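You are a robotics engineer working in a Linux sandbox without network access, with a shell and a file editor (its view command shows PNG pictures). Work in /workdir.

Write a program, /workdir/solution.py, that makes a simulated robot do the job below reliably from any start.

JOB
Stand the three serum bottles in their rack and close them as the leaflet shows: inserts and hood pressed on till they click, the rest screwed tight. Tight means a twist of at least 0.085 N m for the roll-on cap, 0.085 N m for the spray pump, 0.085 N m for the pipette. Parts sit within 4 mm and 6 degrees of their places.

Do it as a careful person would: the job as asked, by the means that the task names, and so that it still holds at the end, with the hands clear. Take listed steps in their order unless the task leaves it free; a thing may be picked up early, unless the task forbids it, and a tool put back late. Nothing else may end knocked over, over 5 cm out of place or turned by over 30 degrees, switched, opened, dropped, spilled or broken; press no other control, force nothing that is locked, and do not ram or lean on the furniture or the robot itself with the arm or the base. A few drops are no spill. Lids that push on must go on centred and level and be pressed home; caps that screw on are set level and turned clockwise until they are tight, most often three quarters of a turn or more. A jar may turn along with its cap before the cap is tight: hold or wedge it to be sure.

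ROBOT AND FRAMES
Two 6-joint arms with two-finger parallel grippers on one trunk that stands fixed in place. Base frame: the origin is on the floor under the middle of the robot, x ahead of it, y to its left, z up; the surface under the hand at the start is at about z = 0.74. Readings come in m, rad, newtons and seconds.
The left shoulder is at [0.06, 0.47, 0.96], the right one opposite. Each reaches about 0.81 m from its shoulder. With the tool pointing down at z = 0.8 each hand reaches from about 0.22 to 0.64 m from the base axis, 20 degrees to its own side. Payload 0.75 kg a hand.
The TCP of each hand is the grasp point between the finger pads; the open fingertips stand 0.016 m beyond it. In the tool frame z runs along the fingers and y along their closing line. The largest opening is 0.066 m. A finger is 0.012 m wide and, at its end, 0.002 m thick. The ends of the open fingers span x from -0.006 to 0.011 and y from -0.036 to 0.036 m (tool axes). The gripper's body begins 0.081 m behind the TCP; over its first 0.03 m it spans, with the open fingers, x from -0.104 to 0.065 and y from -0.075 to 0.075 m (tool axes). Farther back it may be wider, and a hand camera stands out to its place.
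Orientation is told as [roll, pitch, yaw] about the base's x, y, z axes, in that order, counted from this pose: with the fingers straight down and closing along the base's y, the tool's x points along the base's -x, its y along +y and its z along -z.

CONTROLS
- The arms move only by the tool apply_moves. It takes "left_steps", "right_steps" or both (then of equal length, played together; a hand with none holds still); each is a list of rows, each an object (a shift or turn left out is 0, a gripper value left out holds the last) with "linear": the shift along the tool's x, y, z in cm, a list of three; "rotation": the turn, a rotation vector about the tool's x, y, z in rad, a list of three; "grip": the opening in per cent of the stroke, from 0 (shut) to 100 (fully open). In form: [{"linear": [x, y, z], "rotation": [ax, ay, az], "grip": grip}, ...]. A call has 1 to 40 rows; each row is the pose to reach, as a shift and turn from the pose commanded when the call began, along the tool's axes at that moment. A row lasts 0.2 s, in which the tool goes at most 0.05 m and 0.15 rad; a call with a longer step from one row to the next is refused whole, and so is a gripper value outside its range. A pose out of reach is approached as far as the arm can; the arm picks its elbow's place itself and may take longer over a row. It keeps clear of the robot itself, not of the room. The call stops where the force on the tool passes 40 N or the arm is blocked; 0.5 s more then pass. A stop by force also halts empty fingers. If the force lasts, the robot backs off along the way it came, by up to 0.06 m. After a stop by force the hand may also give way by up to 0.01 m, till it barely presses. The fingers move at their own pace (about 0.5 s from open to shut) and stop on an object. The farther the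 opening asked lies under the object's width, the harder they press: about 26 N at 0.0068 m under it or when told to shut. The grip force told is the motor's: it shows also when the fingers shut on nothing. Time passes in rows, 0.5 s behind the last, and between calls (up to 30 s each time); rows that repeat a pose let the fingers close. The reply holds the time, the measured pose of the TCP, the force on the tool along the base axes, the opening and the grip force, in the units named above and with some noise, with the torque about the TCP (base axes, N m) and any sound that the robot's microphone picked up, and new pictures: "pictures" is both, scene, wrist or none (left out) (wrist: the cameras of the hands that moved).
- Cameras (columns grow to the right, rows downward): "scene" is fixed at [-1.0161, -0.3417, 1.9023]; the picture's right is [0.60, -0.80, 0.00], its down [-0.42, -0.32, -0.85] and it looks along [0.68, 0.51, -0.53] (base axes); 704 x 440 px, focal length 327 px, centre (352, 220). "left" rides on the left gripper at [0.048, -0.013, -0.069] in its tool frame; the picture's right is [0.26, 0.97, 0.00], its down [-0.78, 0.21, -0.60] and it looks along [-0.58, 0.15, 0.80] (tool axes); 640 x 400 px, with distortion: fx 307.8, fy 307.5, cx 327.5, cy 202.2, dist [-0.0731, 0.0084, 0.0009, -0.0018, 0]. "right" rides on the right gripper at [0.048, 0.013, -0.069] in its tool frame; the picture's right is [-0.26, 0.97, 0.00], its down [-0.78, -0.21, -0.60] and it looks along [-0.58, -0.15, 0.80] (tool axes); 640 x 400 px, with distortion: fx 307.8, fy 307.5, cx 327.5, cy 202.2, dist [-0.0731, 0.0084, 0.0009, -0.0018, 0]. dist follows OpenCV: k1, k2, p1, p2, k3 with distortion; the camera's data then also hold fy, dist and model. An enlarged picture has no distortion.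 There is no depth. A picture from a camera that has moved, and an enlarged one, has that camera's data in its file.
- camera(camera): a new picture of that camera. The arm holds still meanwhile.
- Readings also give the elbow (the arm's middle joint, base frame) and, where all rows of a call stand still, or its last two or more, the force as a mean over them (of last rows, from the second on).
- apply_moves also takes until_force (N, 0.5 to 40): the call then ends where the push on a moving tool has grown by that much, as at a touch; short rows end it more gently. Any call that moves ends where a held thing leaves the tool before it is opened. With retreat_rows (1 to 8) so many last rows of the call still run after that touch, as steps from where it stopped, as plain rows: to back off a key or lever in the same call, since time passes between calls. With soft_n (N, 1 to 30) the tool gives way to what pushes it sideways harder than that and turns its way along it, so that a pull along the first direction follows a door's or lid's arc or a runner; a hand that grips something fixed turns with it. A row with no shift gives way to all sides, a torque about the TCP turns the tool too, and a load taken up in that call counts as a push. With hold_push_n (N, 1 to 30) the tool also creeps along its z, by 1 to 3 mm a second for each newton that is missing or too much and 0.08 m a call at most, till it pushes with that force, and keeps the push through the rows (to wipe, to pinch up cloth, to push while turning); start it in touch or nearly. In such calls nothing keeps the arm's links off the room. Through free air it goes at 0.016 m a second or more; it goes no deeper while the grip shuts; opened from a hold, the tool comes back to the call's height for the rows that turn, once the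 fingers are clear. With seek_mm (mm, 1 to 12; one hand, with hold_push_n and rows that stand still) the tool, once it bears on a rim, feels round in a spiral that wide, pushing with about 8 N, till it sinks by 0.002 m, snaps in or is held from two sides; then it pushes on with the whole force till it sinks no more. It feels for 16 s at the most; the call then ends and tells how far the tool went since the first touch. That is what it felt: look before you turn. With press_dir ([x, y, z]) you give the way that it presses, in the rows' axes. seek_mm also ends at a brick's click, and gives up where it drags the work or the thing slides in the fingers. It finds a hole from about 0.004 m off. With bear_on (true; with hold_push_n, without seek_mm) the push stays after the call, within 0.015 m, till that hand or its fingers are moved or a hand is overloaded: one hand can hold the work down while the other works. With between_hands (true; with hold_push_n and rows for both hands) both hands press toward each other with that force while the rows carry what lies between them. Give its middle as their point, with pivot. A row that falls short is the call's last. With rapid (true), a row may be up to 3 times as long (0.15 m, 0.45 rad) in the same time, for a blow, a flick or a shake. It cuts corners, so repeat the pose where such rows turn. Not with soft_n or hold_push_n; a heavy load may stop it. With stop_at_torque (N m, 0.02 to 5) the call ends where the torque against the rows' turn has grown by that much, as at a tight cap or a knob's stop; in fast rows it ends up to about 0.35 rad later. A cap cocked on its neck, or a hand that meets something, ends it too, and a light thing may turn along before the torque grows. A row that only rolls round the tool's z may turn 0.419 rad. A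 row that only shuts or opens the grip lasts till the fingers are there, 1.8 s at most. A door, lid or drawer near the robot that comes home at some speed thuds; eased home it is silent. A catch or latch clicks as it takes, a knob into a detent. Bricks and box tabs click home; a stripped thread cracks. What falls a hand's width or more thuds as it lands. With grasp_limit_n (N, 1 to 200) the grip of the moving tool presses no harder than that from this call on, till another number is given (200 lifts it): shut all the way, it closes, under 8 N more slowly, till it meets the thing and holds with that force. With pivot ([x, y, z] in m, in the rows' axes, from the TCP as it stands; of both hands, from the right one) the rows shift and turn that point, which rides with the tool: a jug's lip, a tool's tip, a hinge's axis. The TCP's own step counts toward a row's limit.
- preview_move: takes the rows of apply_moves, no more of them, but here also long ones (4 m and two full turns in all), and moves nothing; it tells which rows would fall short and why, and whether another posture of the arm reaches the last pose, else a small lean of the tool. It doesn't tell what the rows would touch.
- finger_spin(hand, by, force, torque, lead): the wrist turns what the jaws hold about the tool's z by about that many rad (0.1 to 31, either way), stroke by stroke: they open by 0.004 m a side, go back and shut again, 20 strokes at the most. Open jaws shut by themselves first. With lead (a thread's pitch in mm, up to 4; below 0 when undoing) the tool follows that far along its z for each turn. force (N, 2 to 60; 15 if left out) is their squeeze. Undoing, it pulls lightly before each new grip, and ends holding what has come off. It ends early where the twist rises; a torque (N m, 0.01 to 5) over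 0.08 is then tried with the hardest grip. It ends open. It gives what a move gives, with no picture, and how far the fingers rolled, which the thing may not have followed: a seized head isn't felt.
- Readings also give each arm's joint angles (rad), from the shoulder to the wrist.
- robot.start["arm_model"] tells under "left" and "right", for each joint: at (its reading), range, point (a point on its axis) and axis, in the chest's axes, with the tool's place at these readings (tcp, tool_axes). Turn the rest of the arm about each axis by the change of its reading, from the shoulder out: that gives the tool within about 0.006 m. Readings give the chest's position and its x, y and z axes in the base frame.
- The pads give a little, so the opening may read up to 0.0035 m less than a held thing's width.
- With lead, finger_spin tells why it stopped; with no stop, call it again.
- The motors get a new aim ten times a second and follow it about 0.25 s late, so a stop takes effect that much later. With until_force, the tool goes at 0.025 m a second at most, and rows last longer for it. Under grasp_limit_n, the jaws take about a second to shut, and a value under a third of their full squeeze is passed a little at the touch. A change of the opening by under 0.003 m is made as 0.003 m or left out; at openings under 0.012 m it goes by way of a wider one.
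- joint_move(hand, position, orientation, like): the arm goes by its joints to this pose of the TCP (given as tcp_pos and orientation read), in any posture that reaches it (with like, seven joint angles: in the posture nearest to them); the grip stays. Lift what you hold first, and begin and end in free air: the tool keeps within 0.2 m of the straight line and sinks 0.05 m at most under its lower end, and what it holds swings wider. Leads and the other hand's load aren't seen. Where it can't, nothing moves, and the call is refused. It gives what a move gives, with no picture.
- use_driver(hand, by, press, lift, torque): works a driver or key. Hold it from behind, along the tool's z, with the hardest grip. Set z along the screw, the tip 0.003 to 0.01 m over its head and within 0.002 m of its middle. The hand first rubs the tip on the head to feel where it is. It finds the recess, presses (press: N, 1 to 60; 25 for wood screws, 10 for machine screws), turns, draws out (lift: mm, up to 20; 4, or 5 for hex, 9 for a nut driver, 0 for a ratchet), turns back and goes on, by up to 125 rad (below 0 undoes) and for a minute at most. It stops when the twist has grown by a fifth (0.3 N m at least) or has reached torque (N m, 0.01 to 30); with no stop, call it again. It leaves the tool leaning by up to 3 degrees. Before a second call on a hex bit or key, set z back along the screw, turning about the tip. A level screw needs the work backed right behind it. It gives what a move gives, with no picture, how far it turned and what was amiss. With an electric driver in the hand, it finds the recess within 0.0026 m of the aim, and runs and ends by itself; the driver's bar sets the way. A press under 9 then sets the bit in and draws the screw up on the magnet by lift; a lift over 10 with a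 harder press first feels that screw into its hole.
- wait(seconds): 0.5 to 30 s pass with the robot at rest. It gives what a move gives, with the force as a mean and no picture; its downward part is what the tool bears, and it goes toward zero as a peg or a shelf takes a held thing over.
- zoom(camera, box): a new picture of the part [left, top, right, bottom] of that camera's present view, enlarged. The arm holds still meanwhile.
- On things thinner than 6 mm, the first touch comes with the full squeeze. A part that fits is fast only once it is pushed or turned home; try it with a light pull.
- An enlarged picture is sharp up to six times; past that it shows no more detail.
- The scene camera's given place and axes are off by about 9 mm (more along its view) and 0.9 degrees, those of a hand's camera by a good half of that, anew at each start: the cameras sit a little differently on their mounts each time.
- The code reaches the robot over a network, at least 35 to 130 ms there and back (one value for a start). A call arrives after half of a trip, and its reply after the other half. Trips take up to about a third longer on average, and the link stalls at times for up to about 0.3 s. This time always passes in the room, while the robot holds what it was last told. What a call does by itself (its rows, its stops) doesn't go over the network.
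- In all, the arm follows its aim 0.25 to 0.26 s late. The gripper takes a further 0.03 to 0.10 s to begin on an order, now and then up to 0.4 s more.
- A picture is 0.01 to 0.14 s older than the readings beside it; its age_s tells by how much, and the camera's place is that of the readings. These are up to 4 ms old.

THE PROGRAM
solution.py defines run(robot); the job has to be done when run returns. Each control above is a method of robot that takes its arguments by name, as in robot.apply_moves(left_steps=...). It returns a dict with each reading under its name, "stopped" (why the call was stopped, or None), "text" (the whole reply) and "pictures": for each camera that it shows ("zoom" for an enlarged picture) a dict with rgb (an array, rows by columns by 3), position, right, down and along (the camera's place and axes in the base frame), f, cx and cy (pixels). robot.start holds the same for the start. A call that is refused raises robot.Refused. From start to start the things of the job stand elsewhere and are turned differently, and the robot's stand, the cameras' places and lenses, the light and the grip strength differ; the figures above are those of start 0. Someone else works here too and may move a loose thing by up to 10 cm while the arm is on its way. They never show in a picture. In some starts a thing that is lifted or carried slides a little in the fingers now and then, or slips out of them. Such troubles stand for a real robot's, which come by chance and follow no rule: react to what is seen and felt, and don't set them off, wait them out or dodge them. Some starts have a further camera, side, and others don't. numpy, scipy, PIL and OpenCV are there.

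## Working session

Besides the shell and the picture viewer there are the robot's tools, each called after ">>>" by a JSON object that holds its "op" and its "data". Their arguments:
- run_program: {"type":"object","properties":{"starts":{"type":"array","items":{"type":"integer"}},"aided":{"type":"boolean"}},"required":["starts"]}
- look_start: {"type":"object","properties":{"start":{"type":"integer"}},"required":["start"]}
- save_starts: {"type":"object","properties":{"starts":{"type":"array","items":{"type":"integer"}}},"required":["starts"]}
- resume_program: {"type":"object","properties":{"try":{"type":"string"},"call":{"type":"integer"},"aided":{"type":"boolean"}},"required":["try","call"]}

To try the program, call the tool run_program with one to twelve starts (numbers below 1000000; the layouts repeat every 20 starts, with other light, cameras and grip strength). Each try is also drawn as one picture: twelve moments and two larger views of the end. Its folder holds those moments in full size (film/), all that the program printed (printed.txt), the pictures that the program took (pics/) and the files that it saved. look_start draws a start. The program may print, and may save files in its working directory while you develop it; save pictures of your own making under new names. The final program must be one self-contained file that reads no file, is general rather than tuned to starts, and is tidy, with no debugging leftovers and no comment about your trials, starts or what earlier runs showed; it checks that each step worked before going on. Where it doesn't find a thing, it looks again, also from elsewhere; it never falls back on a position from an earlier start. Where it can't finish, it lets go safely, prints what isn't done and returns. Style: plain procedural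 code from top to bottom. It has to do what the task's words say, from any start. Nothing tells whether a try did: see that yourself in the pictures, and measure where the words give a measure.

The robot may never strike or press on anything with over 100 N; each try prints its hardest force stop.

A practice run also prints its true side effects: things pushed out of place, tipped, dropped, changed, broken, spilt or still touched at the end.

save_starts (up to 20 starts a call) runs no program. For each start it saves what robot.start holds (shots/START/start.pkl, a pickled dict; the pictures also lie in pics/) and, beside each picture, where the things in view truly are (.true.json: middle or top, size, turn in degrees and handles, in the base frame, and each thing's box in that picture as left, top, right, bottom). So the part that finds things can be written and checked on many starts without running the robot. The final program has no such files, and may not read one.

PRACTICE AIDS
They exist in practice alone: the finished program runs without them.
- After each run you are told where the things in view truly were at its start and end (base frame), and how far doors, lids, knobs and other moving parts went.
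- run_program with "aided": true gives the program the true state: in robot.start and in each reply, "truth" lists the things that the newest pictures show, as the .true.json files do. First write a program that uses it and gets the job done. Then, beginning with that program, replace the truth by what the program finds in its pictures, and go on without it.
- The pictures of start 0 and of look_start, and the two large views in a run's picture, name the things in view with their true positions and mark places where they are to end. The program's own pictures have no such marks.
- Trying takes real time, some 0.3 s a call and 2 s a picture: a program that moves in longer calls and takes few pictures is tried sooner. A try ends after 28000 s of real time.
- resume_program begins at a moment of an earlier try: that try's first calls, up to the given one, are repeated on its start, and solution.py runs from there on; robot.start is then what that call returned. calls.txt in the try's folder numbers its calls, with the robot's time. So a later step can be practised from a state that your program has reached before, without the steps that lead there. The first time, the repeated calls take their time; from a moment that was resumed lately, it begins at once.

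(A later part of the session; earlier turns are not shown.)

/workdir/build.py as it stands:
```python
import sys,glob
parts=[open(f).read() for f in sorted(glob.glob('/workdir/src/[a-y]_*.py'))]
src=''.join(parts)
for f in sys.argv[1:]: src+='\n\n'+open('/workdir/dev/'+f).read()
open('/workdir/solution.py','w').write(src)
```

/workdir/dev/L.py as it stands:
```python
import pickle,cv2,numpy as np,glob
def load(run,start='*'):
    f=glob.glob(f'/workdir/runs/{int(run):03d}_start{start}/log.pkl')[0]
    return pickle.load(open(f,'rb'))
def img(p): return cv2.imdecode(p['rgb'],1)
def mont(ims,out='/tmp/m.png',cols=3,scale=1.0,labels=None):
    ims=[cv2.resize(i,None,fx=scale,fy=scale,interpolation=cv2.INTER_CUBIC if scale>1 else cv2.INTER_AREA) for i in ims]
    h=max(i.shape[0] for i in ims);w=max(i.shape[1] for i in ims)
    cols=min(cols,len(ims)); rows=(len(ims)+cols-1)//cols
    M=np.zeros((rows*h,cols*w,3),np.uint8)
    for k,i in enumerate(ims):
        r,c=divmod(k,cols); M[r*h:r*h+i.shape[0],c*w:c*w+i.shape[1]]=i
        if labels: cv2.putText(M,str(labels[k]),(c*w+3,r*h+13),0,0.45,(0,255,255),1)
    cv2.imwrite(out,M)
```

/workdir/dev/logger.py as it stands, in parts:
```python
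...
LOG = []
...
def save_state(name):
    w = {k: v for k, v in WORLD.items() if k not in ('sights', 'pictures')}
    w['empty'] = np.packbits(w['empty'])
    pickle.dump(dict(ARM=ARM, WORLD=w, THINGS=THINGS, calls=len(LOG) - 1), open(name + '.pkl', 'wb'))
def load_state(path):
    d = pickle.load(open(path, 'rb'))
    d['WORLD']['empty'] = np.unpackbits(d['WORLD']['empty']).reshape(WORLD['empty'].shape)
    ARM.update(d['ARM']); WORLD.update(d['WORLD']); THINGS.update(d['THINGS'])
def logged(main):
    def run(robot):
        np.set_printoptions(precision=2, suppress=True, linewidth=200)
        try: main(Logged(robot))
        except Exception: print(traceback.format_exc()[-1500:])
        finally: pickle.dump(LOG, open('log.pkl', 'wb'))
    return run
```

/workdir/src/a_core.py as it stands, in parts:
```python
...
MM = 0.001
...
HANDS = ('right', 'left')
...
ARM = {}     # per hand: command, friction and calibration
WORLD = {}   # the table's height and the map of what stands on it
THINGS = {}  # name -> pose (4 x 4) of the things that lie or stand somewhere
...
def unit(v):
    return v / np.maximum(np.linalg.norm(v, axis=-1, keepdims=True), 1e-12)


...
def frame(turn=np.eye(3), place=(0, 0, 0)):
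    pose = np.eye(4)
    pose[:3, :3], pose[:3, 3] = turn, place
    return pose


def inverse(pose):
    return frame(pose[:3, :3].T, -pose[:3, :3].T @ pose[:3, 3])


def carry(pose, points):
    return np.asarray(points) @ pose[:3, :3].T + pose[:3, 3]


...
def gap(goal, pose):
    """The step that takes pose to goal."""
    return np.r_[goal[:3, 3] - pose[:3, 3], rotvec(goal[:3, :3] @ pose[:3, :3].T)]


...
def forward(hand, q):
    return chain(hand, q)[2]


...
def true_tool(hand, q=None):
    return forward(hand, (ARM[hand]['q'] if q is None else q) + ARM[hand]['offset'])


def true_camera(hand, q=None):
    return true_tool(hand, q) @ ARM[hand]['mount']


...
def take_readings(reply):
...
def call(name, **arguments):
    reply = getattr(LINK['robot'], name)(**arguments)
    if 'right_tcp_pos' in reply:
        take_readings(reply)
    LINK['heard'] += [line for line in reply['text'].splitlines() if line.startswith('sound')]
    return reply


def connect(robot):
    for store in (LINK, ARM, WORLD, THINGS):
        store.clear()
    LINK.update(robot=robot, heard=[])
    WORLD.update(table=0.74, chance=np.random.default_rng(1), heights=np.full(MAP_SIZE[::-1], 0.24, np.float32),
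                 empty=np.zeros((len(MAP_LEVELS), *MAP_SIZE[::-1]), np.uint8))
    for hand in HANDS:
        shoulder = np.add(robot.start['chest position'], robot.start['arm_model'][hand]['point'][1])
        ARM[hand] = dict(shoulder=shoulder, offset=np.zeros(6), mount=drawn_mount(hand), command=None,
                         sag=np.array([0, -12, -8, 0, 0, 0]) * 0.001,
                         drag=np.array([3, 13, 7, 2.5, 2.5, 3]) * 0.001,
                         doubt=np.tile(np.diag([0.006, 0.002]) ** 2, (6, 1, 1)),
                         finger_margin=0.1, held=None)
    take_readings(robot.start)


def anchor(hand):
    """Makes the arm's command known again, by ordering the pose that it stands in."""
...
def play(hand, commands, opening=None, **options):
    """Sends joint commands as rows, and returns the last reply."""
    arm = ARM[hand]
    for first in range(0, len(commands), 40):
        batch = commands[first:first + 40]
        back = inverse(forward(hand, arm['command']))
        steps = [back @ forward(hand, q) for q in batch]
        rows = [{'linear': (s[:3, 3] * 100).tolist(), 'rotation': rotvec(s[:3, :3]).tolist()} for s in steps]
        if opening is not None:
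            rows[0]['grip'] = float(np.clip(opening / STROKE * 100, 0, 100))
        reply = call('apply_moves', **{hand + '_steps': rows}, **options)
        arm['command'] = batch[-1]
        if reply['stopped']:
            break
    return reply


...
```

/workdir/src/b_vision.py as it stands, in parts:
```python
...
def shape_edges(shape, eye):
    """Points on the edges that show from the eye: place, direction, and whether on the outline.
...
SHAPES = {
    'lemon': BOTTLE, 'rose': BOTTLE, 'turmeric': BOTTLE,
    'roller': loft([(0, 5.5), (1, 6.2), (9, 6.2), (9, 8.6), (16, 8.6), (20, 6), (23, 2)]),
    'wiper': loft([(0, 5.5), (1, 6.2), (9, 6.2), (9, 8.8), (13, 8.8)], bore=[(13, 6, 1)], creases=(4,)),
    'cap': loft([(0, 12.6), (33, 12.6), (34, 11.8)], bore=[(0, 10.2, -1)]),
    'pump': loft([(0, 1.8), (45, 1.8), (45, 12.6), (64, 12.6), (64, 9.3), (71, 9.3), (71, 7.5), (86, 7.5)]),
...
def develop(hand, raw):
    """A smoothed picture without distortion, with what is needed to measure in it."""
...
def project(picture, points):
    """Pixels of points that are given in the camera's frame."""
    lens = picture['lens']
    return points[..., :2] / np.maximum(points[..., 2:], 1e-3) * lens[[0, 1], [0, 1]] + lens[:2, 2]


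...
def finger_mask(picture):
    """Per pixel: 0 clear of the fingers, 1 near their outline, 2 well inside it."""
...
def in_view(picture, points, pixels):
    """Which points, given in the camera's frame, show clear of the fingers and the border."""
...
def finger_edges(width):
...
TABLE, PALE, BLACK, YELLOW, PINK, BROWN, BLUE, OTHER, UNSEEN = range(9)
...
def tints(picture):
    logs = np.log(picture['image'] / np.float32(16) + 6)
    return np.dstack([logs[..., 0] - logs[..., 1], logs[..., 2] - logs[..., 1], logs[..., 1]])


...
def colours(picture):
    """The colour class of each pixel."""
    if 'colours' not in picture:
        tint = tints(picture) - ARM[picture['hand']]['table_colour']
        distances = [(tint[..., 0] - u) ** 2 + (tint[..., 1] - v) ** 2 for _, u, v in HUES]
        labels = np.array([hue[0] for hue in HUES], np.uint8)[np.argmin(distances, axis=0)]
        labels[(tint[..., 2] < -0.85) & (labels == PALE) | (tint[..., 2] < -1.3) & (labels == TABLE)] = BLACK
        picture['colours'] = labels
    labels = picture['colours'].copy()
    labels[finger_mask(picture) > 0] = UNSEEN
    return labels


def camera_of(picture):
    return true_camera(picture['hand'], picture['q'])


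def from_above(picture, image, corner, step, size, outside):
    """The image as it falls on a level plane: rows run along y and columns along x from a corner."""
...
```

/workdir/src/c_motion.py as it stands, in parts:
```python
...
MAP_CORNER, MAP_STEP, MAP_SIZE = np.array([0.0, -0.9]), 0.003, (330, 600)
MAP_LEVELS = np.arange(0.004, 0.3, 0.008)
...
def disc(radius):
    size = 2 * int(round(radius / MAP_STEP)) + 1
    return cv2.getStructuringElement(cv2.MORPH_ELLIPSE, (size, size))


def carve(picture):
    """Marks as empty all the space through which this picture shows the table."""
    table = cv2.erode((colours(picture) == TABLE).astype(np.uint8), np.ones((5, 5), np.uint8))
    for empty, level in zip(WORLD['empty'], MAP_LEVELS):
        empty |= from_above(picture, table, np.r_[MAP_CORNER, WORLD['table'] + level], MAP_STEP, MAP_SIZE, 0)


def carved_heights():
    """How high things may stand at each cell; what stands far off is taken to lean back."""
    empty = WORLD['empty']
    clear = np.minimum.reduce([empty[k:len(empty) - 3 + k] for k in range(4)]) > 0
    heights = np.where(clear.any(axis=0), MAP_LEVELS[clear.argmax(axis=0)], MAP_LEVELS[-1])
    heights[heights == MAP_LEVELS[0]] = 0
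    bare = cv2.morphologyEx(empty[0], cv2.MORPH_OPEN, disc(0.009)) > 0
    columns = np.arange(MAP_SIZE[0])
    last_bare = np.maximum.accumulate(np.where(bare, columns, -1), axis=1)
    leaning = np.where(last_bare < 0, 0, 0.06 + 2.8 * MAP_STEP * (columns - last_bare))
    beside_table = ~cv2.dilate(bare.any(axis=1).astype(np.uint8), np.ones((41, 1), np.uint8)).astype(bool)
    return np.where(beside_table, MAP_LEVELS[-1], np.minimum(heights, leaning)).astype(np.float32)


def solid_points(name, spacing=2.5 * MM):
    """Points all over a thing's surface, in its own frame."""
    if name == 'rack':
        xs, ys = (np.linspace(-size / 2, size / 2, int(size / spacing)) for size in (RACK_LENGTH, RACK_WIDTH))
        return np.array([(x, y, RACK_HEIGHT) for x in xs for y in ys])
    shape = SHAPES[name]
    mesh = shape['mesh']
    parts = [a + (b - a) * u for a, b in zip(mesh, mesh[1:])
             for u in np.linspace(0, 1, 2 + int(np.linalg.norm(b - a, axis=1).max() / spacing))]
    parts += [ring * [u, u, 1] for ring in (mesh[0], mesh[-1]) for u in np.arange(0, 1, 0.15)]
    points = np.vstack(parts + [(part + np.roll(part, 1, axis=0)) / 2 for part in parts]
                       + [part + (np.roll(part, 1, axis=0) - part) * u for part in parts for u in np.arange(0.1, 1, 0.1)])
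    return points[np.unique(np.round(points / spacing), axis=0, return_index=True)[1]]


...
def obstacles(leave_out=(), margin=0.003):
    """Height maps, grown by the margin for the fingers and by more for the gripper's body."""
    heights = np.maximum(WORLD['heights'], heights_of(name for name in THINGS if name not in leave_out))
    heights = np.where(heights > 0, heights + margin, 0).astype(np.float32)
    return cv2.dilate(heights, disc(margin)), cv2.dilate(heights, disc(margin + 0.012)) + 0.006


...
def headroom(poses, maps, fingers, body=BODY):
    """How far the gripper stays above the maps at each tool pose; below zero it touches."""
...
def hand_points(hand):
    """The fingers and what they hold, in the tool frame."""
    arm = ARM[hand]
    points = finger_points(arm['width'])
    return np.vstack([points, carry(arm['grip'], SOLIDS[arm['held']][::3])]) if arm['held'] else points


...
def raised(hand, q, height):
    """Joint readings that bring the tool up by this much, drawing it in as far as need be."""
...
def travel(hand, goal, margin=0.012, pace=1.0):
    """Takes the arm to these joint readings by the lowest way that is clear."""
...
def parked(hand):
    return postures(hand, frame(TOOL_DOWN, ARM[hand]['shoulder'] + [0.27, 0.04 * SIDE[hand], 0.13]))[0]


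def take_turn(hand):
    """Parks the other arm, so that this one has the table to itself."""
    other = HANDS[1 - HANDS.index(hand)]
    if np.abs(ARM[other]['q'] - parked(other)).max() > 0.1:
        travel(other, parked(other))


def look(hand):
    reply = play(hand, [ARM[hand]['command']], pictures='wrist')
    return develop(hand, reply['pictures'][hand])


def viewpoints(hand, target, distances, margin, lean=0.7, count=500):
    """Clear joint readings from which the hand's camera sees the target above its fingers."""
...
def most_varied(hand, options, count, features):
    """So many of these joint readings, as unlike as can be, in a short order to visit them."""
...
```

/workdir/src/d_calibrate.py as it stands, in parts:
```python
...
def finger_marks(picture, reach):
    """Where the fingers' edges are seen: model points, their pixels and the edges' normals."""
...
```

```bash
cd /workdir && cat > dev/S.py <<'EOF'
import glob,pickle
for _f in sorted(glob.glob('/workdir/src/[a-y]_*.py')): exec(compile(open(_f).read(),_f,'exec'))
exec(open('/workdir/dev/logger.py').read())
from L import load,img,mont
np.set_printoptions(precision=2,suppress=True,linewidth=200)
NAMES={'bottle rack':'rack','lemon serum bottle':'lemon','rose serum bottle':'rose','turmeric serum bottle':'turmeric','roller ball':'roller','roll-on cap':'cap','spray pump':'pump','pump hood':'hood','neck wiper':'wiper','pipette':'pipette'}
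def rundir(run,start='*'): return glob.glob(f'/workdir/runs/{int(run):03d}_start{start}')[0]
def offline(L):
    class R: pass
    r=R(); r.start=dict(L[0][3])
    if 'arm_model' not in r.start: r.start.update({k:v for k,v in load(6,6)[0][3].items() if k in('arm_model',)})
    connect(r)
def state_at(L,i):
    st=L[i][4]; ARM.update({h:dict(a) for h,a in st['arm'].items()}); THINGS.clear(); THINGS.update(st['things']); WORLD['table']=st['table']
def pic_of(L,i,h=None):
    j=i
    while 'right_tcp_pos' not in L[j][3]: j-=1
    take_readings(L[j][3]); ps=L[i][3]['pictures']
    h=h or L[i][2].get('camera') or list(ps)[0]
    p=dict(ps.get('zoom') or ps[h]); p['rgb']=img(p)[:,:,::-1]
    P=develop(h,p); P['i']=i; return P
def bgr(P): return np.ascontiguousarray((P['image'][:,:,::-1]//16).astype(np.uint8))
def dots(o,px,col=(0,0,255),r=5):
    for p in px:
        if abs(p).max()<5000: cv2.circle(o,tuple((p*8).round().astype(int).tolist()),r,col,-1,cv2.LINE_AA,3)
PAL=np.array([(0,120,0),(230,230,230),(0,0,0),(0,230,255),(200,120,255),(20,70,140),(255,80,0),(128,128,0),(80,80,80)],np.uint8)
def showmap(h):
    v=cv2.applyColorMap(np.clip(h/0.15*255,0,255).astype(np.uint8),cv2.COLORMAP_JET); v[h==0]=0
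    return np.ascontiguousarray(v[80:420,60:270].transpose(1,0,2)[::-1,::-1])
def crop(P,cam,pose,name,half=None,size=260,draw=True):
    sh=SHAPES[name]; C=inverse(cam)@pose; c=carry(C,[0,0,sh['height']/2]); px=project(P,c)
    half=(half or max(0.022,sh['height']*0.7))*P['lens'][0,0]/c[2]; k=size/2/half
    o=cv2.warpAffine(bgr(P),np.array([[k,0,size/2-k*px[0]],[0,k,size/2-k*px[1]]]),(size,size),flags=cv2.INTER_CUBIC)
    if draw: dots(o,(project(P,carry(C,shape_edges(sh,inverse(C)[:3,3])[0]))-px)*k+size/2,r=6)
    return o
EOF
cat > dev/c2.py <<'EOF'
from S import *
ims=[]
for st in (3,1):
    L=load(8,st); offline(L); load_state(rundir(8,st)+'/cal.pkl')
    pics=[pic_of(L,i) for i,e in enumerate(L) if i and e[3]['pictures']]
    for h in HANDS:
        P=[p for p in pics if p['hand']==h][10]; o=bgr(P)
        pts,px,n=finger_marks(P,2); m=np.sum((project(P,carry(inverse(ARM[h]['mount']),pts))-px)*n,1); print(len(m),np.abs(m).mean())
        dots(o,project(P,carry(inverse(ARM[h]['mount']),finger_edges(P['width'])[0])),r=10)
        o[finger_mask(P)==1]//=2; o[finger_mask(P)==1]+=80
        if st==1: ims.append(o)
    for p in pics: carve(p)
    ims.append(cv2.resize(showmap(carved_heights()),None,fx=1.88,fy=1.88,interpolation=0))
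mont(ims,cols=2,scale=0.8)
EOF
cd dev; python3 c2.py; python3 -c "
from L import *
L=load(8,3); print(L[5][3]['text'][:1500]); print(list(L[5][3]))"
```

```text
80 0.15564558876368878
84 0.12640552188401113
83 0.1047044625450386
84 0.10754945086257245
t: 11.8
left_tcp_pos: [0.3291, 0.4302, 1.0923]
left_orientation: [-0.003, -0.009, 0.001]
left_ft_force: [0.9, 0.0, 0.9]
left_mean force: [0.17, 0.13, 0.49]
left_torque: [-0.04, 0.0, -0.01]
left_grip_width: 0.066
left_gripper_force: 0.0
left_joint angles: [0.147, -0.29, 0.0, 1.768, 0.002, 1.655, 0.147]
left_elbow: [0.032, 0.4741, 1.2652]
right_tcp_pos: [0.3725, -0.1369, 1.0606]
right_orientation: [0.112, -0.176, 0.668]
right_ft_force: [0.6, -0.3, -1.4]
right_mean force: [-0.15, 0.23, -0.95]
right_torque: [-0.02, -0.05, 0.0]
right_grip_width: 0.066
right_gripper_force: 0.1
right_joint angles: [0.777, 0.206, 0.0, 1.316, 0.093, 1.433, 0.093]
right_elbow: [0.1452, -0.3861, 1.241]
right joints allow a turn about the tool's z of: [2.967, -3.142]
chest position: [-0.0, 0.0001, 0.96]
chest axes: [[1.0, 0.0, 0.0], [0.0, 1.0, 0.0], [0.0, 0.0, 1.0]]
['stopped', 'text', 't', 'left_tcp_pos', 'left_orientation', 'left_ft_force', 'left_mean force', 'left_torque', 'left_grip_width', 'left_gripper_force', 'left_joint angles', 'left_elbow', 'right_tcp_pos', 'right_orientation', 'right_ft_force', 'right_mean force', 'right_torque', 'right_grip_width', 'right_gripper_force', 'right_joint angles', 'right_elbow', "right joints allow a turn about the tool's z of", 'chest position', 'chest axes', 'truth', 'pictures']
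```

View /tmp/m.png

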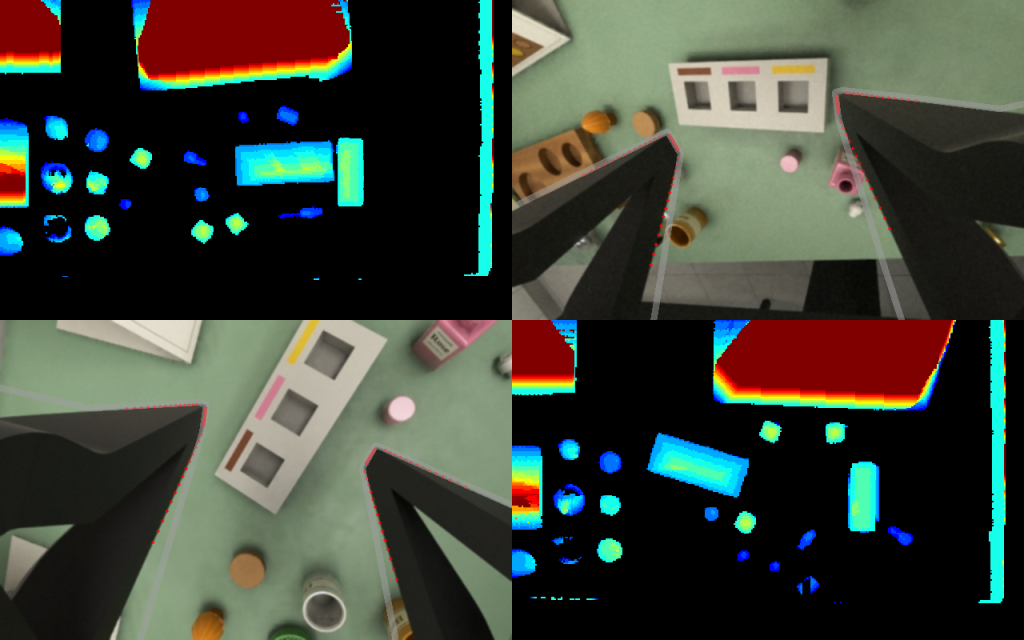

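```bash
cd /workdir && cat >> src/c_motion.py <<'EOF'


def enlarge(picture, place, radius):
    """An enlarged picture of a place that this picture, the hand's latest, shows."""
    point = carry(inverse(camera_of(picture)), place)
    size = np.array(picture['image'].shape[1::-1])
    half = np.clip(radius * picture['lens'][0, 0] / point[2] / size[1], 1 / 10, 1 / 2) * size
    middle = np.clip(project(picture, point), half, size - half)
    reply = call('zoom', camera=picture['hand'], box=[int(v) for v in (*(middle - half), *(middle + half))])
    return develop(picture['hand'], reply['pictures']['zoom'])
EOF
cat > dev/e2.py <<'EOF'
TR={'lemon':(358,-113,36,50),'roller':(572,-126,9,22),'cap':(574,-216,13,30),'pump':(378,-240,13,55),'hood':(416,-43,13,24),'pipette':(494,-12,13,58),'rack':(478,-208,30,40),'wiper':(398,108,6,18),'turmeric':(489,75,60,28)}
def main(robot):
    robot.start.setdefault('arm_model',pickle.load(open('/workdir/shots/3/start.pkl','rb'))['arm_model'])
    connect(robot); load_state('/workdir/runs/008_start3/cal.pkl'); take_readings(robot.start)
    for name in ('wiper','turmeric','lemon','roller','cap','pump','hood','pipette','rack'):
        hand='left' if name in ('wiper','turmeric') else 'right'
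        take_turn(hand)
        x,y,z,r=TR[name]; target=np.array([x+4,y,z+740])*MM
        options = viewpoints(hand, target, (0.17,0.24), 0.012, 1.1, 1500)
        for q in most_varied(hand, options, 6, lambda q: unit(true_camera(hand, q)[:3, 3] - target)):
            travel(hand, q); enlarge(look(hand),target,r*MM); LOG[-1]=(LOG[-1][0],name,*LOG[-1][2:])
run=logged(main)
EOF
python3 build.py logger.py e2.py; tail -3 runs/008_start3/calls.txt
```

```text
135 379.2 s apply_moves
136 383.6 s apply_moves
137 384.4 s apply_moves
```

>>> {"op": "resume_program", "data": {"try": "008_start3", "call": 137, "aided": true}}

```text
start 3: the program ran to its end; ended at 414 s after 19 calls; force stops 0; side effects: none; picture: runs/009_start3/film.png
truly, at the start (base frame, m): bottle rack middle [0.478, -0.208, 0.757], turned 93.0 degrees; lemon serum bottle middle [0.358, -0.113, 0.776], turned -57.0 degrees; rose serum bottle middle [0.343, -0.046, 0.776], turned 147.0 degrees; turmeric serum bottle middle [0.489, 0.075, 0.776], turned -34.0 degrees; roller ball middle [0.572, -0.126, 0.749], turned -150.0 degrees; roll-on cap middle [0.574, -0.216, 0.753], turned 67.0 degrees; spray pump middle [0.378, -0.24, 0.753], turned -82.0 degrees; pump hood middle [0.416, -0.043, 0.753], turned 93.0 degrees; neck wiper middle [0.398, 0.108, 0.746], turned 178.0 degrees; pipette middle [0.494, -0.012, 0.753], turned -115.0 degrees; honey pot middle [0.35, 0.165, 0.766], turned -90.0 degrees; flour pot middle [0.44, 0.165, 0.763], turned -90.0 degrees; pipette block middle [0.46, -0.34, 0.766], turned -90.0 degrees; juice beaker middle [0.35, 0.245, 0.765], turned -90.0 degrees; cork stopper middle [0.525, 0.165, 0.75], turned -90.0 degrees; strainer middle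 [0.45, 0.245, 0.75], turned -90.0 degrees
truly, at the end (base frame, m): bottle rack middle [0.478, -0.208, 0.757], turned 93.0 degrees; lemon serum bottle middle [0.358, -0.113, 0.776], turned -57.0 degrees; rose serum bottle middle [0.343, -0.046, 0.776], turned 147.0 degrees; turmeric serum bottle middle [0.489, 0.075, 0.776], turned -34.0 degrees; roll-on cap middle [0.574, -0.216, 0.753], turned 67.0 degrees; spray pump middle [0.378, -0.24, 0.753], turned -82.0 degrees; pump hood middle [0.416, -0.043, 0.753], turned 93.0 degrees; neck wiper middle [0.398, 0.108, 0.746], turned 178.0 degrees; pipette middle [0.494, -0.012, 0.753], turned -115.0 degrees; flour pot middle [0.44, 0.165, 0.763], turned -90.0 degrees; honey pot middle [0.35, 0.165, 0.766], turned -90.0 degrees; cork stopper middle [0.525, 0.165, 0.75], turned -90.0 degrees; juice beaker middle [0.35, 0.245, 0.765], turned -90.0 degrees; strainer middle [0.45, 0.245, 0.75], turned -90.0 degrees; reamer cone middle [0.55, 0.245, 0.764], turned -90.0 degrees; cut lemon middle [0.325, 0.35, 0.757], turned -90.0 degrees
Traceback (most recent call last):
  File "solution.py", line 1066, in run
    try: main(Logged(robot))
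         ~~~~^^^^^^^^^^^^^^^
  File "solution.py", line 1082, in main
    travel(hand, q); enlarge(look(hand),target,r*MM); LOG[-1]=(LOG[-1][0],name,*LOG[-1][2:])
    ~~~~~~^^^^^^^^^
  File "solution.py", line 859, in travel
    reply = follow(hand, path)
  File "solution.py", line 260, in follow
    reply = play(hand, commands, **options)
  File "solution.py", line 230, in play
    reply = call('apply_moves', **{hand + '_steps': rows}, **options)
  File "solution.py", line 186, in call
    reply = getattr(LINK['robot'], name)(**arguments)
  File "solution.py", line 1052, in wrapped
    st = _state(); r = getattr(s.robot, name)(**kw)
                       ~~~~~~~~~~~~~~~~~~~~~~^^^^^^
Refused: row 1 steps farther than a row can; nothing moved
```

```bash
cd /workdir && python3 - <<'EOF'
p='src/a_core.py'; s=open(p).read()
s=s.replace("""    arm = ARM[hand]
    for first in range(0, len(commands), 40):
        batch = commands[first:first + 40]
""","""    arm, short = ARM[hand], []
    for a, b in zip([arm['command']] + commands, commands):
        step = gap(forward(hand, b), forward(hand, a))
        count = 1 + int(max(np.linalg.norm(step[:3]) / 0.042, np.linalg.norm(step[3:]) / 0.135))
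        short += [a + (b - a) * k / count for k in range(1, count + 1)]
    for first in range(0, len(short), 40):
        batch = short[first:first + 40]
""")
open(p,'w').write(s)
EOF
python3 build.py logger.py e2.py; wc -l src/*
```

```text
  300 src/a_core.py
  399 src/b_vision.py
  237 src/c_motion.py
   97 src/d_calibrate.py
 1033 total
```

>>> {"op": "resume_program", "data": {"try": "008_start3", "call": 137, "aided": true}}

```text
start 3: the program ran to its end; ended at 443 s after 33 calls; force stops 1, the hardest at 51 N; side effects: mb beaker was pushed out of place; picture: runs/010_start3/film.png
truly, at the start (base frame, m): bottle rack middle [0.478, -0.208, 0.757], turned 93.0 degrees; lemon serum bottle middle [0.358, -0.113, 0.776], turned -57.0 degrees; rose serum bottle middle [0.343, -0.046, 0.776], turned 147.0 degrees; turmeric serum bottle middle [0.489, 0.075, 0.776], turned -34.0 degrees; roller ball middle [0.572, -0.126, 0.749], turned -150.0 degrees; roll-on cap middle [0.574, -0.216, 0.753], turned 67.0 degrees; spray pump middle [0.378, -0.24, 0.753], turned -82.0 degrees; pump hood middle [0.416, -0.043, 0.753], turned 93.0 degrees; neck wiper middle [0.398, 0.108, 0.746], turned 178.0 degrees; pipette middle [0.494, -0.012, 0.753], turned -115.0 degrees; honey pot middle [0.35, 0.165, 0.766], turned -90.0 degrees; flour pot middle [0.44, 0.165, 0.763], turned -90.0 degrees; pipette block middle [0.46, -0.34, 0.766], turned -90.0 degrees; juice beaker middle [0.35, 0.245, 0.765], turned -90.0 degrees; cork stopper middle [0.525, 0.165, 0.75], turned -90.0 degrees; strainer middle [0.45, 0.245, 0.75], turned -90.0 degrees
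truly, at the end (base frame, m): bottle rack middle [0.478, -0.208, 0.757], turned 93.0 degrees; lemon serum bottle middle [0.358, -0.113, 0.776], turned -57.0 degrees; rose serum bottle middle [0.343, -0.046, 0.776], turned 147.0 degrees; turmeric serum bottle middle [0.489, 0.075, 0.776], turned -34.0 degrees; roll-on cap middle [0.574, -0.216, 0.753], turned 67.0 degrees; spray pump middle [0.378, -0.24, 0.753], turned -82.0 degrees; pump hood middle [0.416, -0.043, 0.753], turned 93.0 degrees; neck wiper middle [0.398, 0.108, 0.746], turned 178.0 degrees; pipette middle [0.494, -0.012, 0.753], turned -115.0 degrees; honey pot middle [0.35, 0.165, 0.766], turned -90.0 degrees; juice beaker middle [0.384, 0.257, 0.765], turned -123.0 degrees; cut lemon middle [0.325, 0.35, 0.757], turned -90.0 degrees; flour pot middle [0.44, 0.165, 0.763], turned -90.0 degrees; strainer middle [0.45, 0.245, 0.75], turned -90.0 degrees; cork stopper middle [0.525, 0.165, 0.75], turned -90.0 degrees; reamer cone middle [0.55, 0.245, 0.764], turned -90.0 degrees
Traceback (most recent call last):
  File "solution.py", line 1070, in run
    try: main(Logged(robot))
         ~~~~^^^^^^^^^^^^^^^
  File "solution.py", line 1086, in main
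    travel(hand, q); enlarge(look(hand),target,r*MM); LOG[-1]=(LOG[-1][0],name,*LOG[-1][2:])
    ~~~~~~^^^^^^^^^
  File "solution.py", line 866, in travel
    raise Trouble('the %s arm was stopped on its way: %s' % (hand, reply['stopped']))
<run_path>.Trouble: the left arm was stopped on its way: stopped in row 17 (left hand): the force on the tool passed its limit at 51 N (the readings are from after the stop); the commanded pose is now the measured one
```

```bash
cd /workdir/dev && cat > c3.py <<'EOF'
from S import *
ims=[]
for st in (3,1):
    L=load(8,st); offline(L); load_state(rundir(8,st)+'/cal.pkl')
    pics=[pic_of(L,i) for i,e in enumerate(L) if i and e[3]['pictures']]
    n=0
    for P in pics[::-1]:
        c=carry(inverse(camera_of(P)),[[.352,.245,.765]]); px=project(P,c)
        if in_view(P,c,px)[0] and (px>30).all() and n<4:
            n+=1; cam=camera_of(P); pose=frame(place=(.352,.245,.73))
            ims.append(crop(P,cam,pose,'lemon',0.06,200,False)); ims.append(crop(dict(P,image=PAL[colours(P)][:,:,::-1].astype(np.uint16)*16),cam,pose,'lemon',0.06,200,False))
mont(ims,cols=4)
EOF
python3 c3.py
```

```text
(no output)
```

View /tmp/m.png

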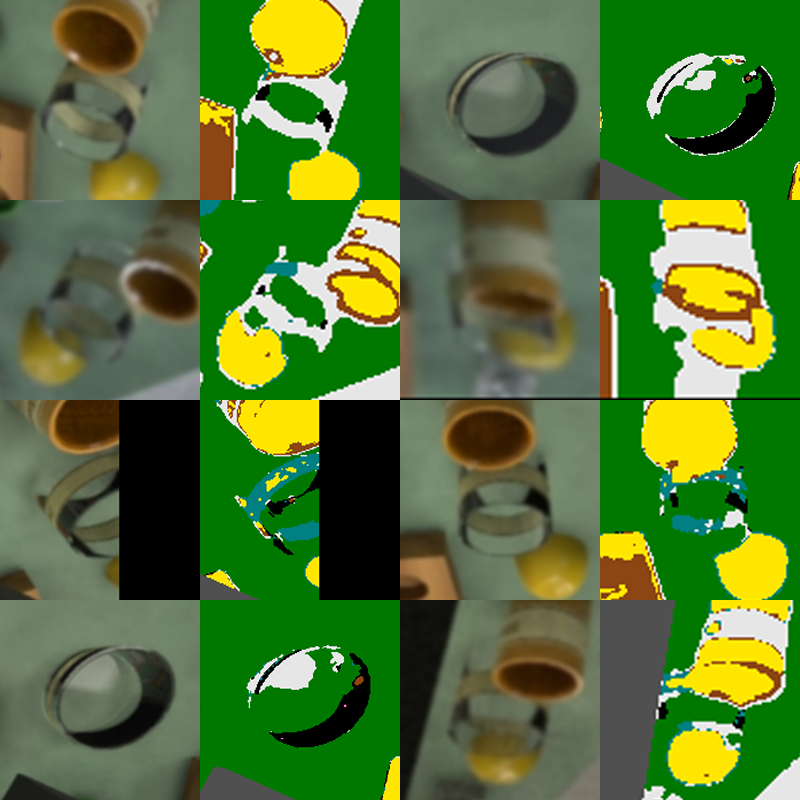

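```bash
cd /workdir && python3 - <<'EOF'
p='src/b_vision.py'; s=open(p).read()
s=s.replace("""        tint = tints(picture) - ARM[picture['hand']]['table_colour']
""","""        tint = tints(picture) - ARM[picture['hand']]['table_colour']
        some = tint[::6, ::6][(finger_mask(picture)[::6, ::6] == 0) & (tint[::6, ::6, 2] > -0.8)]
        cast = np.zeros(3, np.float32)
        for radius in (0.13, 0.1, 0.07, 0.05):
            alike = some[np.linalg.norm((some - cast)[:, :2], axis=1) < radius]
            cast = np.median(alike, axis=0) if len(alike) > 200 else cast
        tint -= cast
""")
open(p,'w').write(s)
p='src/c_motion.py'; s=open(p).read()
a=s.index("def carve("); b=s.index("    clear = np.minimum.reduce")
s=s[:a]+'''def carve(picture):
    """Counts, all through the space, whether this picture shows bare table behind it."""
    labels = colours(picture)
    light = cv2.GaussianBlur(tints(picture)[..., 2], (0, 0), 1.0)
    slope = np.hypot(*np.gradient(light))
    table = (labels == TABLE) & (slope < 0.012 + 2.5 * np.median(slope[labels == TABLE][::7]))
    table = cv2.morphologyEx(table.astype(np.uint8), cv2.MORPH_OPEN, cv2.getStructuringElement(cv2.MORPH_ELLIPSE, (9, 9)))
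    _, patches, sizes, _ = cv2.connectedComponentsWithStats(table)
    table[sizes[patches, cv2.CC_STAT_AREA] < 1500] = 0
    votes = np.where(labels == UNSEEN, 0, np.where(cv2.erode(table, np.ones((3, 3), np.uint8)), 6, -1)).astype(np.int16)
    for layer, level in zip(WORLD['votes'], MAP_LEVELS):
        layer += from_above(picture, votes, np.r_[MAP_CORNER, WORLD['table'] + level], MAP_STEP, MAP_SIZE, 0)


def carved_heights():
    """How high things may stand at each cell; what stands far off is taken to lean back."""
    empty = (WORLD['votes'] > 0).astype(np.uint8)
'''+s[b:]
s=s.replace("""            if reply['stopped']:
        anchor(hand)
""","")
s=s.replace("""    if reply['stopped']:
        anchor(hand)
""","""    if reply['stopped']:
""")
open(p,'w').write(s)
p='src/a_core.py'; s=open(p).read()
s=s.replace("empty=np.zeros((len(MAP_LEVELS), *MAP_SIZE[::-1]), np.uint8))","votes=np.zeros((len(MAP_LEVELS), *MAP_SIZE[::-1]), np.int16))")
s=s.replace("""        arm['command'] = batch[-1]
        if reply['stopped']:
            break
""","""        arm['command'] = batch[-1]
        if reply['stopped']:
            arm['command'] = arm['q'].copy()
            break
""")
open(p,'w').write(s)
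p='dev/logger.py'; s=open(p).read()
s=s.replace("if k not in ('sights', 'pictures')}","if k not in ('sights', 'pictures', 'votes')}").replace("    w['empty'] = np.packbits(w['empty'])\n","").replace("    d['WORLD']['empty'] = np.unpackbits(d['WORLD']['empty']).reshape(WORLD['empty'].shape)\n","")
open(p,'w').write(s)
EOF
cd dev; cat > c2.py <<'EOF'
from S import *
ims=[]
for st in (3,1):
    L=load(8,st); offline(L); load_state(rundir(8,st)+'/cal.pkl')
    pics=[pic_of(L,i) for i,e in enumerate(L) if i and e[3]['pictures']]
    t=time.time()
    for p in pics: carve(p)
    print(len(pics),time.time()-t)
    ims.append(cv2.resize(showmap(carved_heights()),None,fx=1.88,fy=1.88,interpolation=0))
mont(ims,cols=2,scale=0.8)
EOF
python3 c2.py
```

```text
60 3.3388633728027344
60 3.1436944007873535
```

View /tmp/m.png

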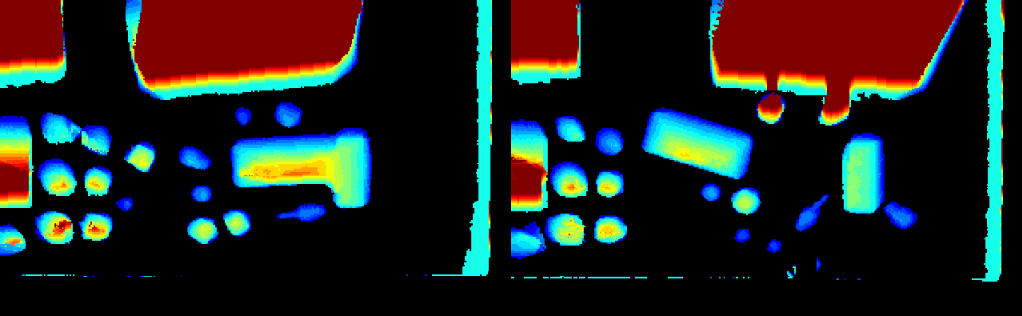

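```bash
cd /workdir/dev; cat > c2.py <<'EOF'
from S import *
import inspect
src=open('/workdir/src/c_motion.py').read(); src=src[src.index('def carve('):src.index('def carved_heights')]
ims=[]
for st in (3,1):
    L=load(8,st); offline(L); load_state(rundir(8,st)+'/cal.pkl')
    pics=[pic_of(L,i) for i,e in enumerate(L) if i and e[3]['pictures']]
    for w in (100,20):
        exec(src.replace(', 6, -1)',f', {w}, -1)')); WORLD['votes'][:]=0
        for p in pics: carve(p)
        ims.append(cv2.resize(showmap(carved_heights()),None,fx=1.88,fy=1.88,interpolation=0))
mont(ims,cols=2,scale=0.8)
EOF
python3 c2.py
```

```text
(no output)
```

View /tmp/m.png

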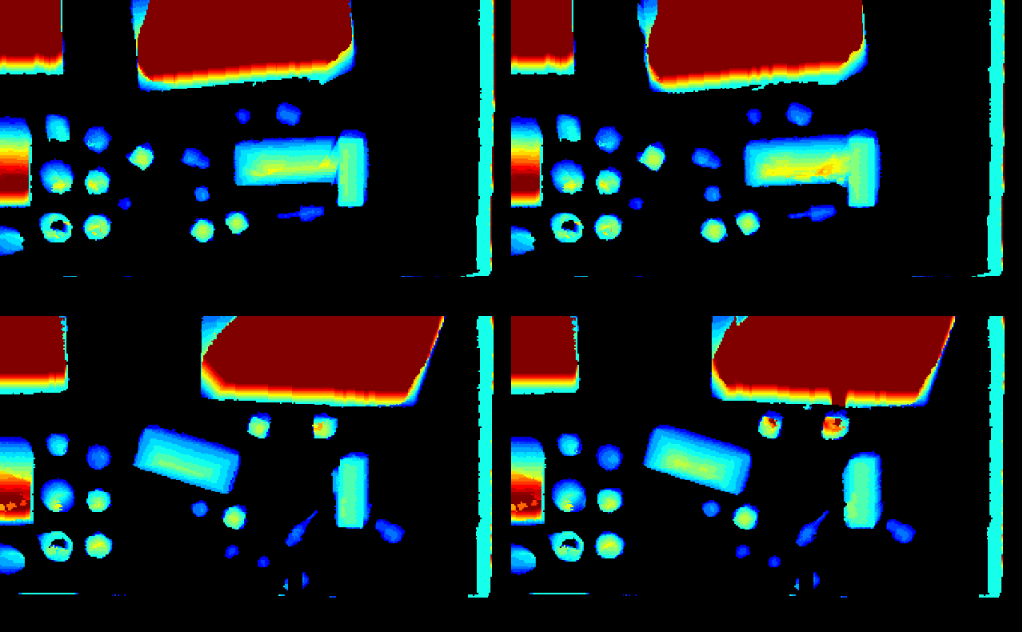

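```bash
cd /workdir && python3 - <<'EOF'
p='src/c_motion.py'; s=open(p).read()
a=s.index("    votes = np.where(labels == UNSEEN"); b=s.index("def solid_points")
s=s[:a]+'''    for empty, level in zip(WORLD['empty'], MAP_LEVELS):
        empty |= from_above(picture, table, np.r_[MAP_CORNER, WORLD['table'] + level], MAP_STEP, MAP_SIZE, 0)


def carved_heights():
    """How high things may stand at each cell; what hides the table's far side is taken to lean back."""
    empty = WORLD['empty']
    clear = np.minimum.reduce([empty[k:len(empty) - 3 + k] for k in range(4)]) > 0
    heights = np.where(clear.any(axis=0), MAP_LEVELS[clear.argmax(axis=0)], MAP_LEVELS[-1])
    heights[heights == MAP_LEVELS[0]] = 0
    bare = cv2.morphologyEx(empty[0], cv2.MORPH_OPEN, disc(0.006))
    _, patches, sizes, _ = cv2.connectedComponentsWithStats(bare)
    bare = (bare > 0) & (sizes[patches, cv2.CC_STAT_AREA] > 1000)
    table = cv2.fillConvexPoly(np.zeros_like(empty[0]), cv2.convexHull(cv2.findNonZero(bare.astype(np.uint8))), 1)
    WORLD['top'] = cv2.erode(table, disc(0.003))
    columns = np.arange(MAP_SIZE[0])
    begun = np.maximum.accumulate(WORLD['top'], axis=1) > 0
    last_bare = np.maximum.accumulate(np.where(bare | ~begun, columns, 0), axis=1)
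    leaning = np.where(begun, 0.06 + 2.8 * MAP_STEP * (columns - last_bare), 0)
    beside = cv2.dilate(table.max(axis=1, keepdims=True), np.ones((41, 1), np.uint8)) == 0
    return np.where(beside, MAP_LEVELS[-1], np.minimum(heights, leaning)).astype(np.float32)


'''+s[b:]
s=s.replace('"""Counts, all through the space, whether this picture shows bare table behind it."""','"""Marks as empty all the space through which this picture shows bare table."""')
s=s.replace("    table[sizes[patches, cv2.CC_STAT_AREA] < 1500] = 0\n","    table = cv2.erode(table * (sizes[patches, cv2.CC_STAT_AREA] > 1500), np.ones((3, 3), np.uint8))\n")
open(p,'w').write(s)
p='src/a_core.py'; s=open(p).read()
s=s.replace("votes=np.zeros((len(MAP_LEVELS), *MAP_SIZE[::-1]), np.int16))","empty=np.zeros((len(MAP_LEVELS), *MAP_SIZE[::-1]), np.uint8))")
open(p,'w').write(s)
p='dev/logger.py'; s=open(p).read()
s=s.replace("'pictures', 'votes')}","'pictures')}\n    w['empty'] = np.packbits(w['empty'])").replace("    ARM.update(d['ARM'])","    d['WORLD']['empty'] = np.unpackbits(d['WORLD']['empty']).reshape(WORLD['empty'].shape)\n    ARM.update(d['ARM'])")
open(p,'w').write(s)
EOF
cd dev; cat > c2.py <<'EOF'
from S import *
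import os
ims=[]
for st in (3,1):
    L=load(8,st); offline(L); load_state(rundir(8,st)+'/cal.pkl'); WORLD['empty'][:]=0
    import copy; keep=copy.deepcopy(ARM)
    pics=[pic_of(L,i) for i,e in enumerate(L) if i and e[3]['pictures']]
    for p in pics: carve(p)
    WORLD['heights']=carved_heights(); ARM.update(keep); save_state(f'/workdir/dev/cal{st}')
    ims.append(cv2.resize(showmap(WORLD['heights']),None,fx=1.88,fy=1.88,interpolation=0))
mont(ims,cols=2,scale=0.8)
EOF
python3 c2.py; cd ..; sed -i "s#/workdir/runs/008_start3/cal.pkl#/workdir/dev/cal3.pkl#; s/0.012, 1.1, 1500/0.02, 1.1, 1500/" dev/e2.py;  python3 build.py logger.py e2.py
```

```text
(no output)
```

>>> {"op": "resume_program", "data": {"try": "008_start3", "call": 137, "aided": true}}

```text
start 3: the program ran to its end; ended at 452 s after 37 calls; force stops 0; side effects: none; picture: runs/011_start3/film.png
truly, at the start (base frame, m): bottle rack middle [0.478, -0.208, 0.757], turned 93.0 degrees; lemon serum bottle middle [0.358, -0.113, 0.776], turned -57.0 degrees; rose serum bottle middle [0.343, -0.046, 0.776], turned 147.0 degrees; turmeric serum bottle middle [0.489, 0.075, 0.776], turned -34.0 degrees; roller ball middle [0.572, -0.126, 0.749], turned -150.0 degrees; roll-on cap middle [0.574, -0.216, 0.753], turned 67.0 degrees; spray pump middle [0.378, -0.24, 0.753], turned -82.0 degrees; pump hood middle [0.416, -0.043, 0.753], turned 93.0 degrees; neck wiper middle [0.398, 0.108, 0.746], turned 178.0 degrees; pipette middle [0.494, -0.012, 0.753], turned -115.0 degrees; honey pot middle [0.35, 0.165, 0.766], turned -90.0 degrees; flour pot middle [0.44, 0.165, 0.763], turned -90.0 degrees; pipette block middle [0.46, -0.34, 0.766], turned -90.0 degrees; juice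 beaker middle [0.35, 0.245, 0.765], turned -90.0 degrees; cork stopper middle [0.525, 0.165, 0.75], turned -90.0 degrees; strainer middle [0.45, 0.245, 0.75], turned -90.0 degrees
truly, at the end (base frame, m): bottle rack middle [0.478, -0.208, 0.757], turned 93.0 degrees; lemon serum bottle middle [0.358, -0.113, 0.776], turned -57.0 degrees; rose serum bottle middle [0.343, -0.046, 0.776], turned 147.0 degrees; turmeric serum bottle middle [0.489, 0.075, 0.776], turned -34.0 degrees; roll-on cap middle [0.574, -0.216, 0.753], turned 67.0 degrees; spray pump middle [0.378, -0.24, 0.753], turned -82.0 degrees; pump hood middle [0.416, -0.043, 0.753], turned 93.0 degrees; pipette middle [0.494, -0.012, 0.753], turned -115.0 degrees; flour pot middle [0.44, 0.165, 0.763], turned -90.0 degrees; cork stopper middle [0.525, 0.165, 0.75], turned -90.0 degrees; strainer middle [0.45, 0.245, 0.75], turned -90.0 degrees; reamer cone middle [0.55, 0.245, 0.764], turned -90.0 degrees; honey pot middle [0.35, 0.165, 0.766], turned -90.0 degrees; juice beaker middle [0.35, 0.245, 0.765], turned -90.0 degrees; cut lemon middle [0.325, 0.35, 0.757], turned -90.0 degrees; mask board middle [0.475, 0.45, 0.76], turned -90.0 degrees
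Traceback (most recent call last):
  File "solution.py", line 1087, in run
    try: main(Logged(robot))
         ~~~~^^^^^^^^^^^^^^^
  File "solution.py", line 1099, in main
    take_turn(hand)
    ~~~~~~~~~^^^^^^
  File "solution.py", line 894, in take_turn
    travel(other, parked(other))
    ~~~~~~^^^^^^^^^^^^^^^^^^^^^^
  File "solution.py", line 879, in travel
    raise Trouble('there is no clear way for the %s arm' % hand)
<run_path>.Trouble: there is no clear way for the left arm
```

```bash
cd /workdir/dev; cat > c4.py <<'EOF'
from S import *
L=load(11,3); offline(L); load_state('cal3.pkl')
e=[x for x in L if 'right_tcp_pos' in x[3]][-1]; take_readings(e[3]); h='left'; q=ARM[h]['q']; print(q,true_tool(h))
pts=hand_points(h); w,t=obstacles(margin=.012),obstacles(margin=0)
for r in (0,.03,.07,.12,.2):
    a=raised(h,q,r); print(r,a, a is not None and headroom([true_tool(h,a+(parked(h)-a)*u) for u in np.linspace(0,1,12)],w,pts)*1000)
mont([cv2.resize(cv2.applyColorMap(np.clip(WORLD['heights']/0.3*255,0,255).astype(np.uint8),2).transpose(1,0,2)[::-1,::-1],None,fx=1.4,fy=1.4)])
EOF
python3 c4.py
```

```text
[-0.31  0.78  1.37 -0.77  1.22  2.19] [[ 0.43  0.87 -0.25  0.49]
 [ 0.62 -0.49 -0.61  0.19]
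 [-0.65  0.11 -0.75  0.82]
 [ 0.    0.    0.    1.  ]]
0 [-0.31  0.78  1.37 -0.77  1.22  2.19] [-72.01 -30.   -15.09   7.15  40.17  41.95  42.92  66.82 100.81 157.2  218.6  196.08]
0.03 [-0.31  0.72  1.36 -0.75  1.26  2.14] [-42.01  -3.24   8.43  27.45  53.43  55.41  53.62  75.26 110.48 161.21 220.46 196.08]
0.07 [-0.31  0.66  1.33 -0.73  1.33  2.08] [ -2.01  32.48  39.89  51.74  76.68  66.21  68.79  86.97 126.25 166.87 223.14 196.08]
0.12 [-0.31  0.6   1.27 -0.72  1.42  1.99] [ 47.99  69.21  71.43  86.19 105.8   82.75  88.52 103.07 141.23 188.93 226.8  196.08]
0.2 [-0.31  0.54  1.09 -0.71  1.6   1.83] [127.99 141.2  135.48 142.46 150.89 123.37 122.22 130.07 164.78 204.49 233.45 196.08]
```

View /tmp/m.png

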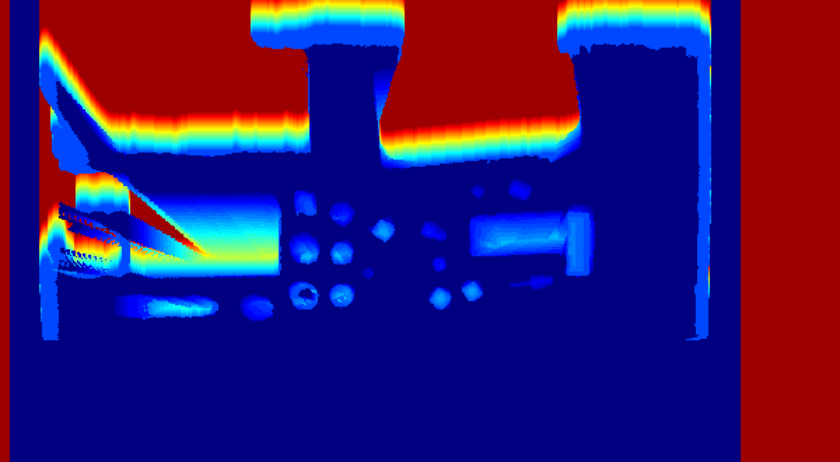

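```bash
cd /workdir/dev; cat > c4.py <<'EOF'
from S import *
L=load(11,3); offline(L); load_state('cal3.pkl'); h='left'
t=obstacles(margin=0)
for i,e in enumerate(L[:-1]):
    if i and 'right_tcp_pos' in e[3] and not e[3]['pictures']:
        take_readings(e[3]); c=L[i+1][4]['arm'][h]['command']; print(i,len(e[2].get('left_steps',[])),ARM[h]['q'],(c-ARM[h]['q'])*1000,headroom([true_tool(h)],t,hand_points(h))*1000,[l[:150] for l in e[3]['text'].splitlines() if not l.startswith(('left_','right','chest','t:'))])
EOF
python3 c4.py
```

```text
1 8 [-0.63  0.75  0.98 -0.14  1.61  1.79] [  3.39 -21.16  -2.91  -5.78  -5.21   3.4 ] [66.94] ["left joints allow a turn about the tool's z of: [1.222, -4.712]"]
4 15 [-0.93  0.69  1.15  0.2   1.52  0.69] [ -0.66 -26.17  -3.2    2.07  -1.52   0.96] [105.34] ["left joints allow a turn about the tool's z of: [2.269, -3.665]"]
7 25 [-1.29  0.69  1.52  0.88  1.36  1.12] [-79.07 -16.34  80.33 164.8  -33.99  99.77] [71.79] ["left hand out of reach, approached as far as the arm can: row 17 (row 17: the arm would meet the robot's body; short by 0.003 m and 0.052 rad)", "left joints allow a turn about the tool's z of: [0.0, -4.189]"]
10 13 [-1.29  0.32  2.19  1.19  0.82  0.06] [-10.08 -51.4   28.59 116.66 -27.89 196.32] [70.63] ["left joints allow a turn about the tool's z of: [2.967, -2.967]"]
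13 40 [-1.38  0.71  1.64  1.05  1.16 -2.91] [-68.92 -30.51 109.85 165.54 -41.24  63.28] [42.32] ["left joints allow a turn about the tool's z of: [2.793, 0.0]"]
14 6 [-1.38  0.72  1.63  1.05  1.17 -2.98] [-66.28 -45.16 120.54 167.68 -48.18  68.87] [40.57] ["left joints allow a turn about the tool's z of: [2.793, 0.0]"]
17 17 [-0.8   0.69  1.35  0.02  1.15 -1.96] [-118.58   51.21 -201.86  147.63  169.37   93.55] [40.68] ["left joints allow a turn about the tool's z of: [4.887, -1.047]"]
20 10 [-0.68  0.54  1.39 -0.01  0.94 -2.09] [-142.92  110.82 -300.67  116.82  209.23   97.27] [80.82] ["left joints allow a turn about the tool's z of: [5.061, -0.873]"]
23 13 [-0.3   0.73  1.27 -0.77  1.23 -1.59] [-168.18  189.95 -561.19  203.76  296.49 -182.04] [11.15] ["left joints allow a turn about the tool's z of: [4.538, -1.396]"]
26 30 [-1.17  0.91  0.93  0.87  1.45 -2.61] [-113.97    0.49   19.02  124.72  -43.35  120.41] [51.37] ["left joints allow a turn about the tool's z of: [5.585, -0.349]"]
29 36 [-1.27  0.51  1.84  1.25  0.97 -0.91] [-56.19 -34.71  41.41 128.24 -42.53 127.85] [83.57] ["left joints allow a turn about the tool's z of: [3.84, -2.094]"]
32 19 [-0.83  0.37  1.83  0.52  0.54  1.01] [ -93.82   36.49 -148.59   -0.57  109.42  244.02] [43.37] ["left joints allow a turn about the tool's z of: [1.92, -4.014]"]
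35 20 [-0.31  0.78  1.37 -0.77  1.22  2.19] [-149.98  116.22 -431.74  215.5   250.51 -157.48] [-51.77] ["left joints allow a turn about the tool's z of: [0.873, -5.236]"]
```

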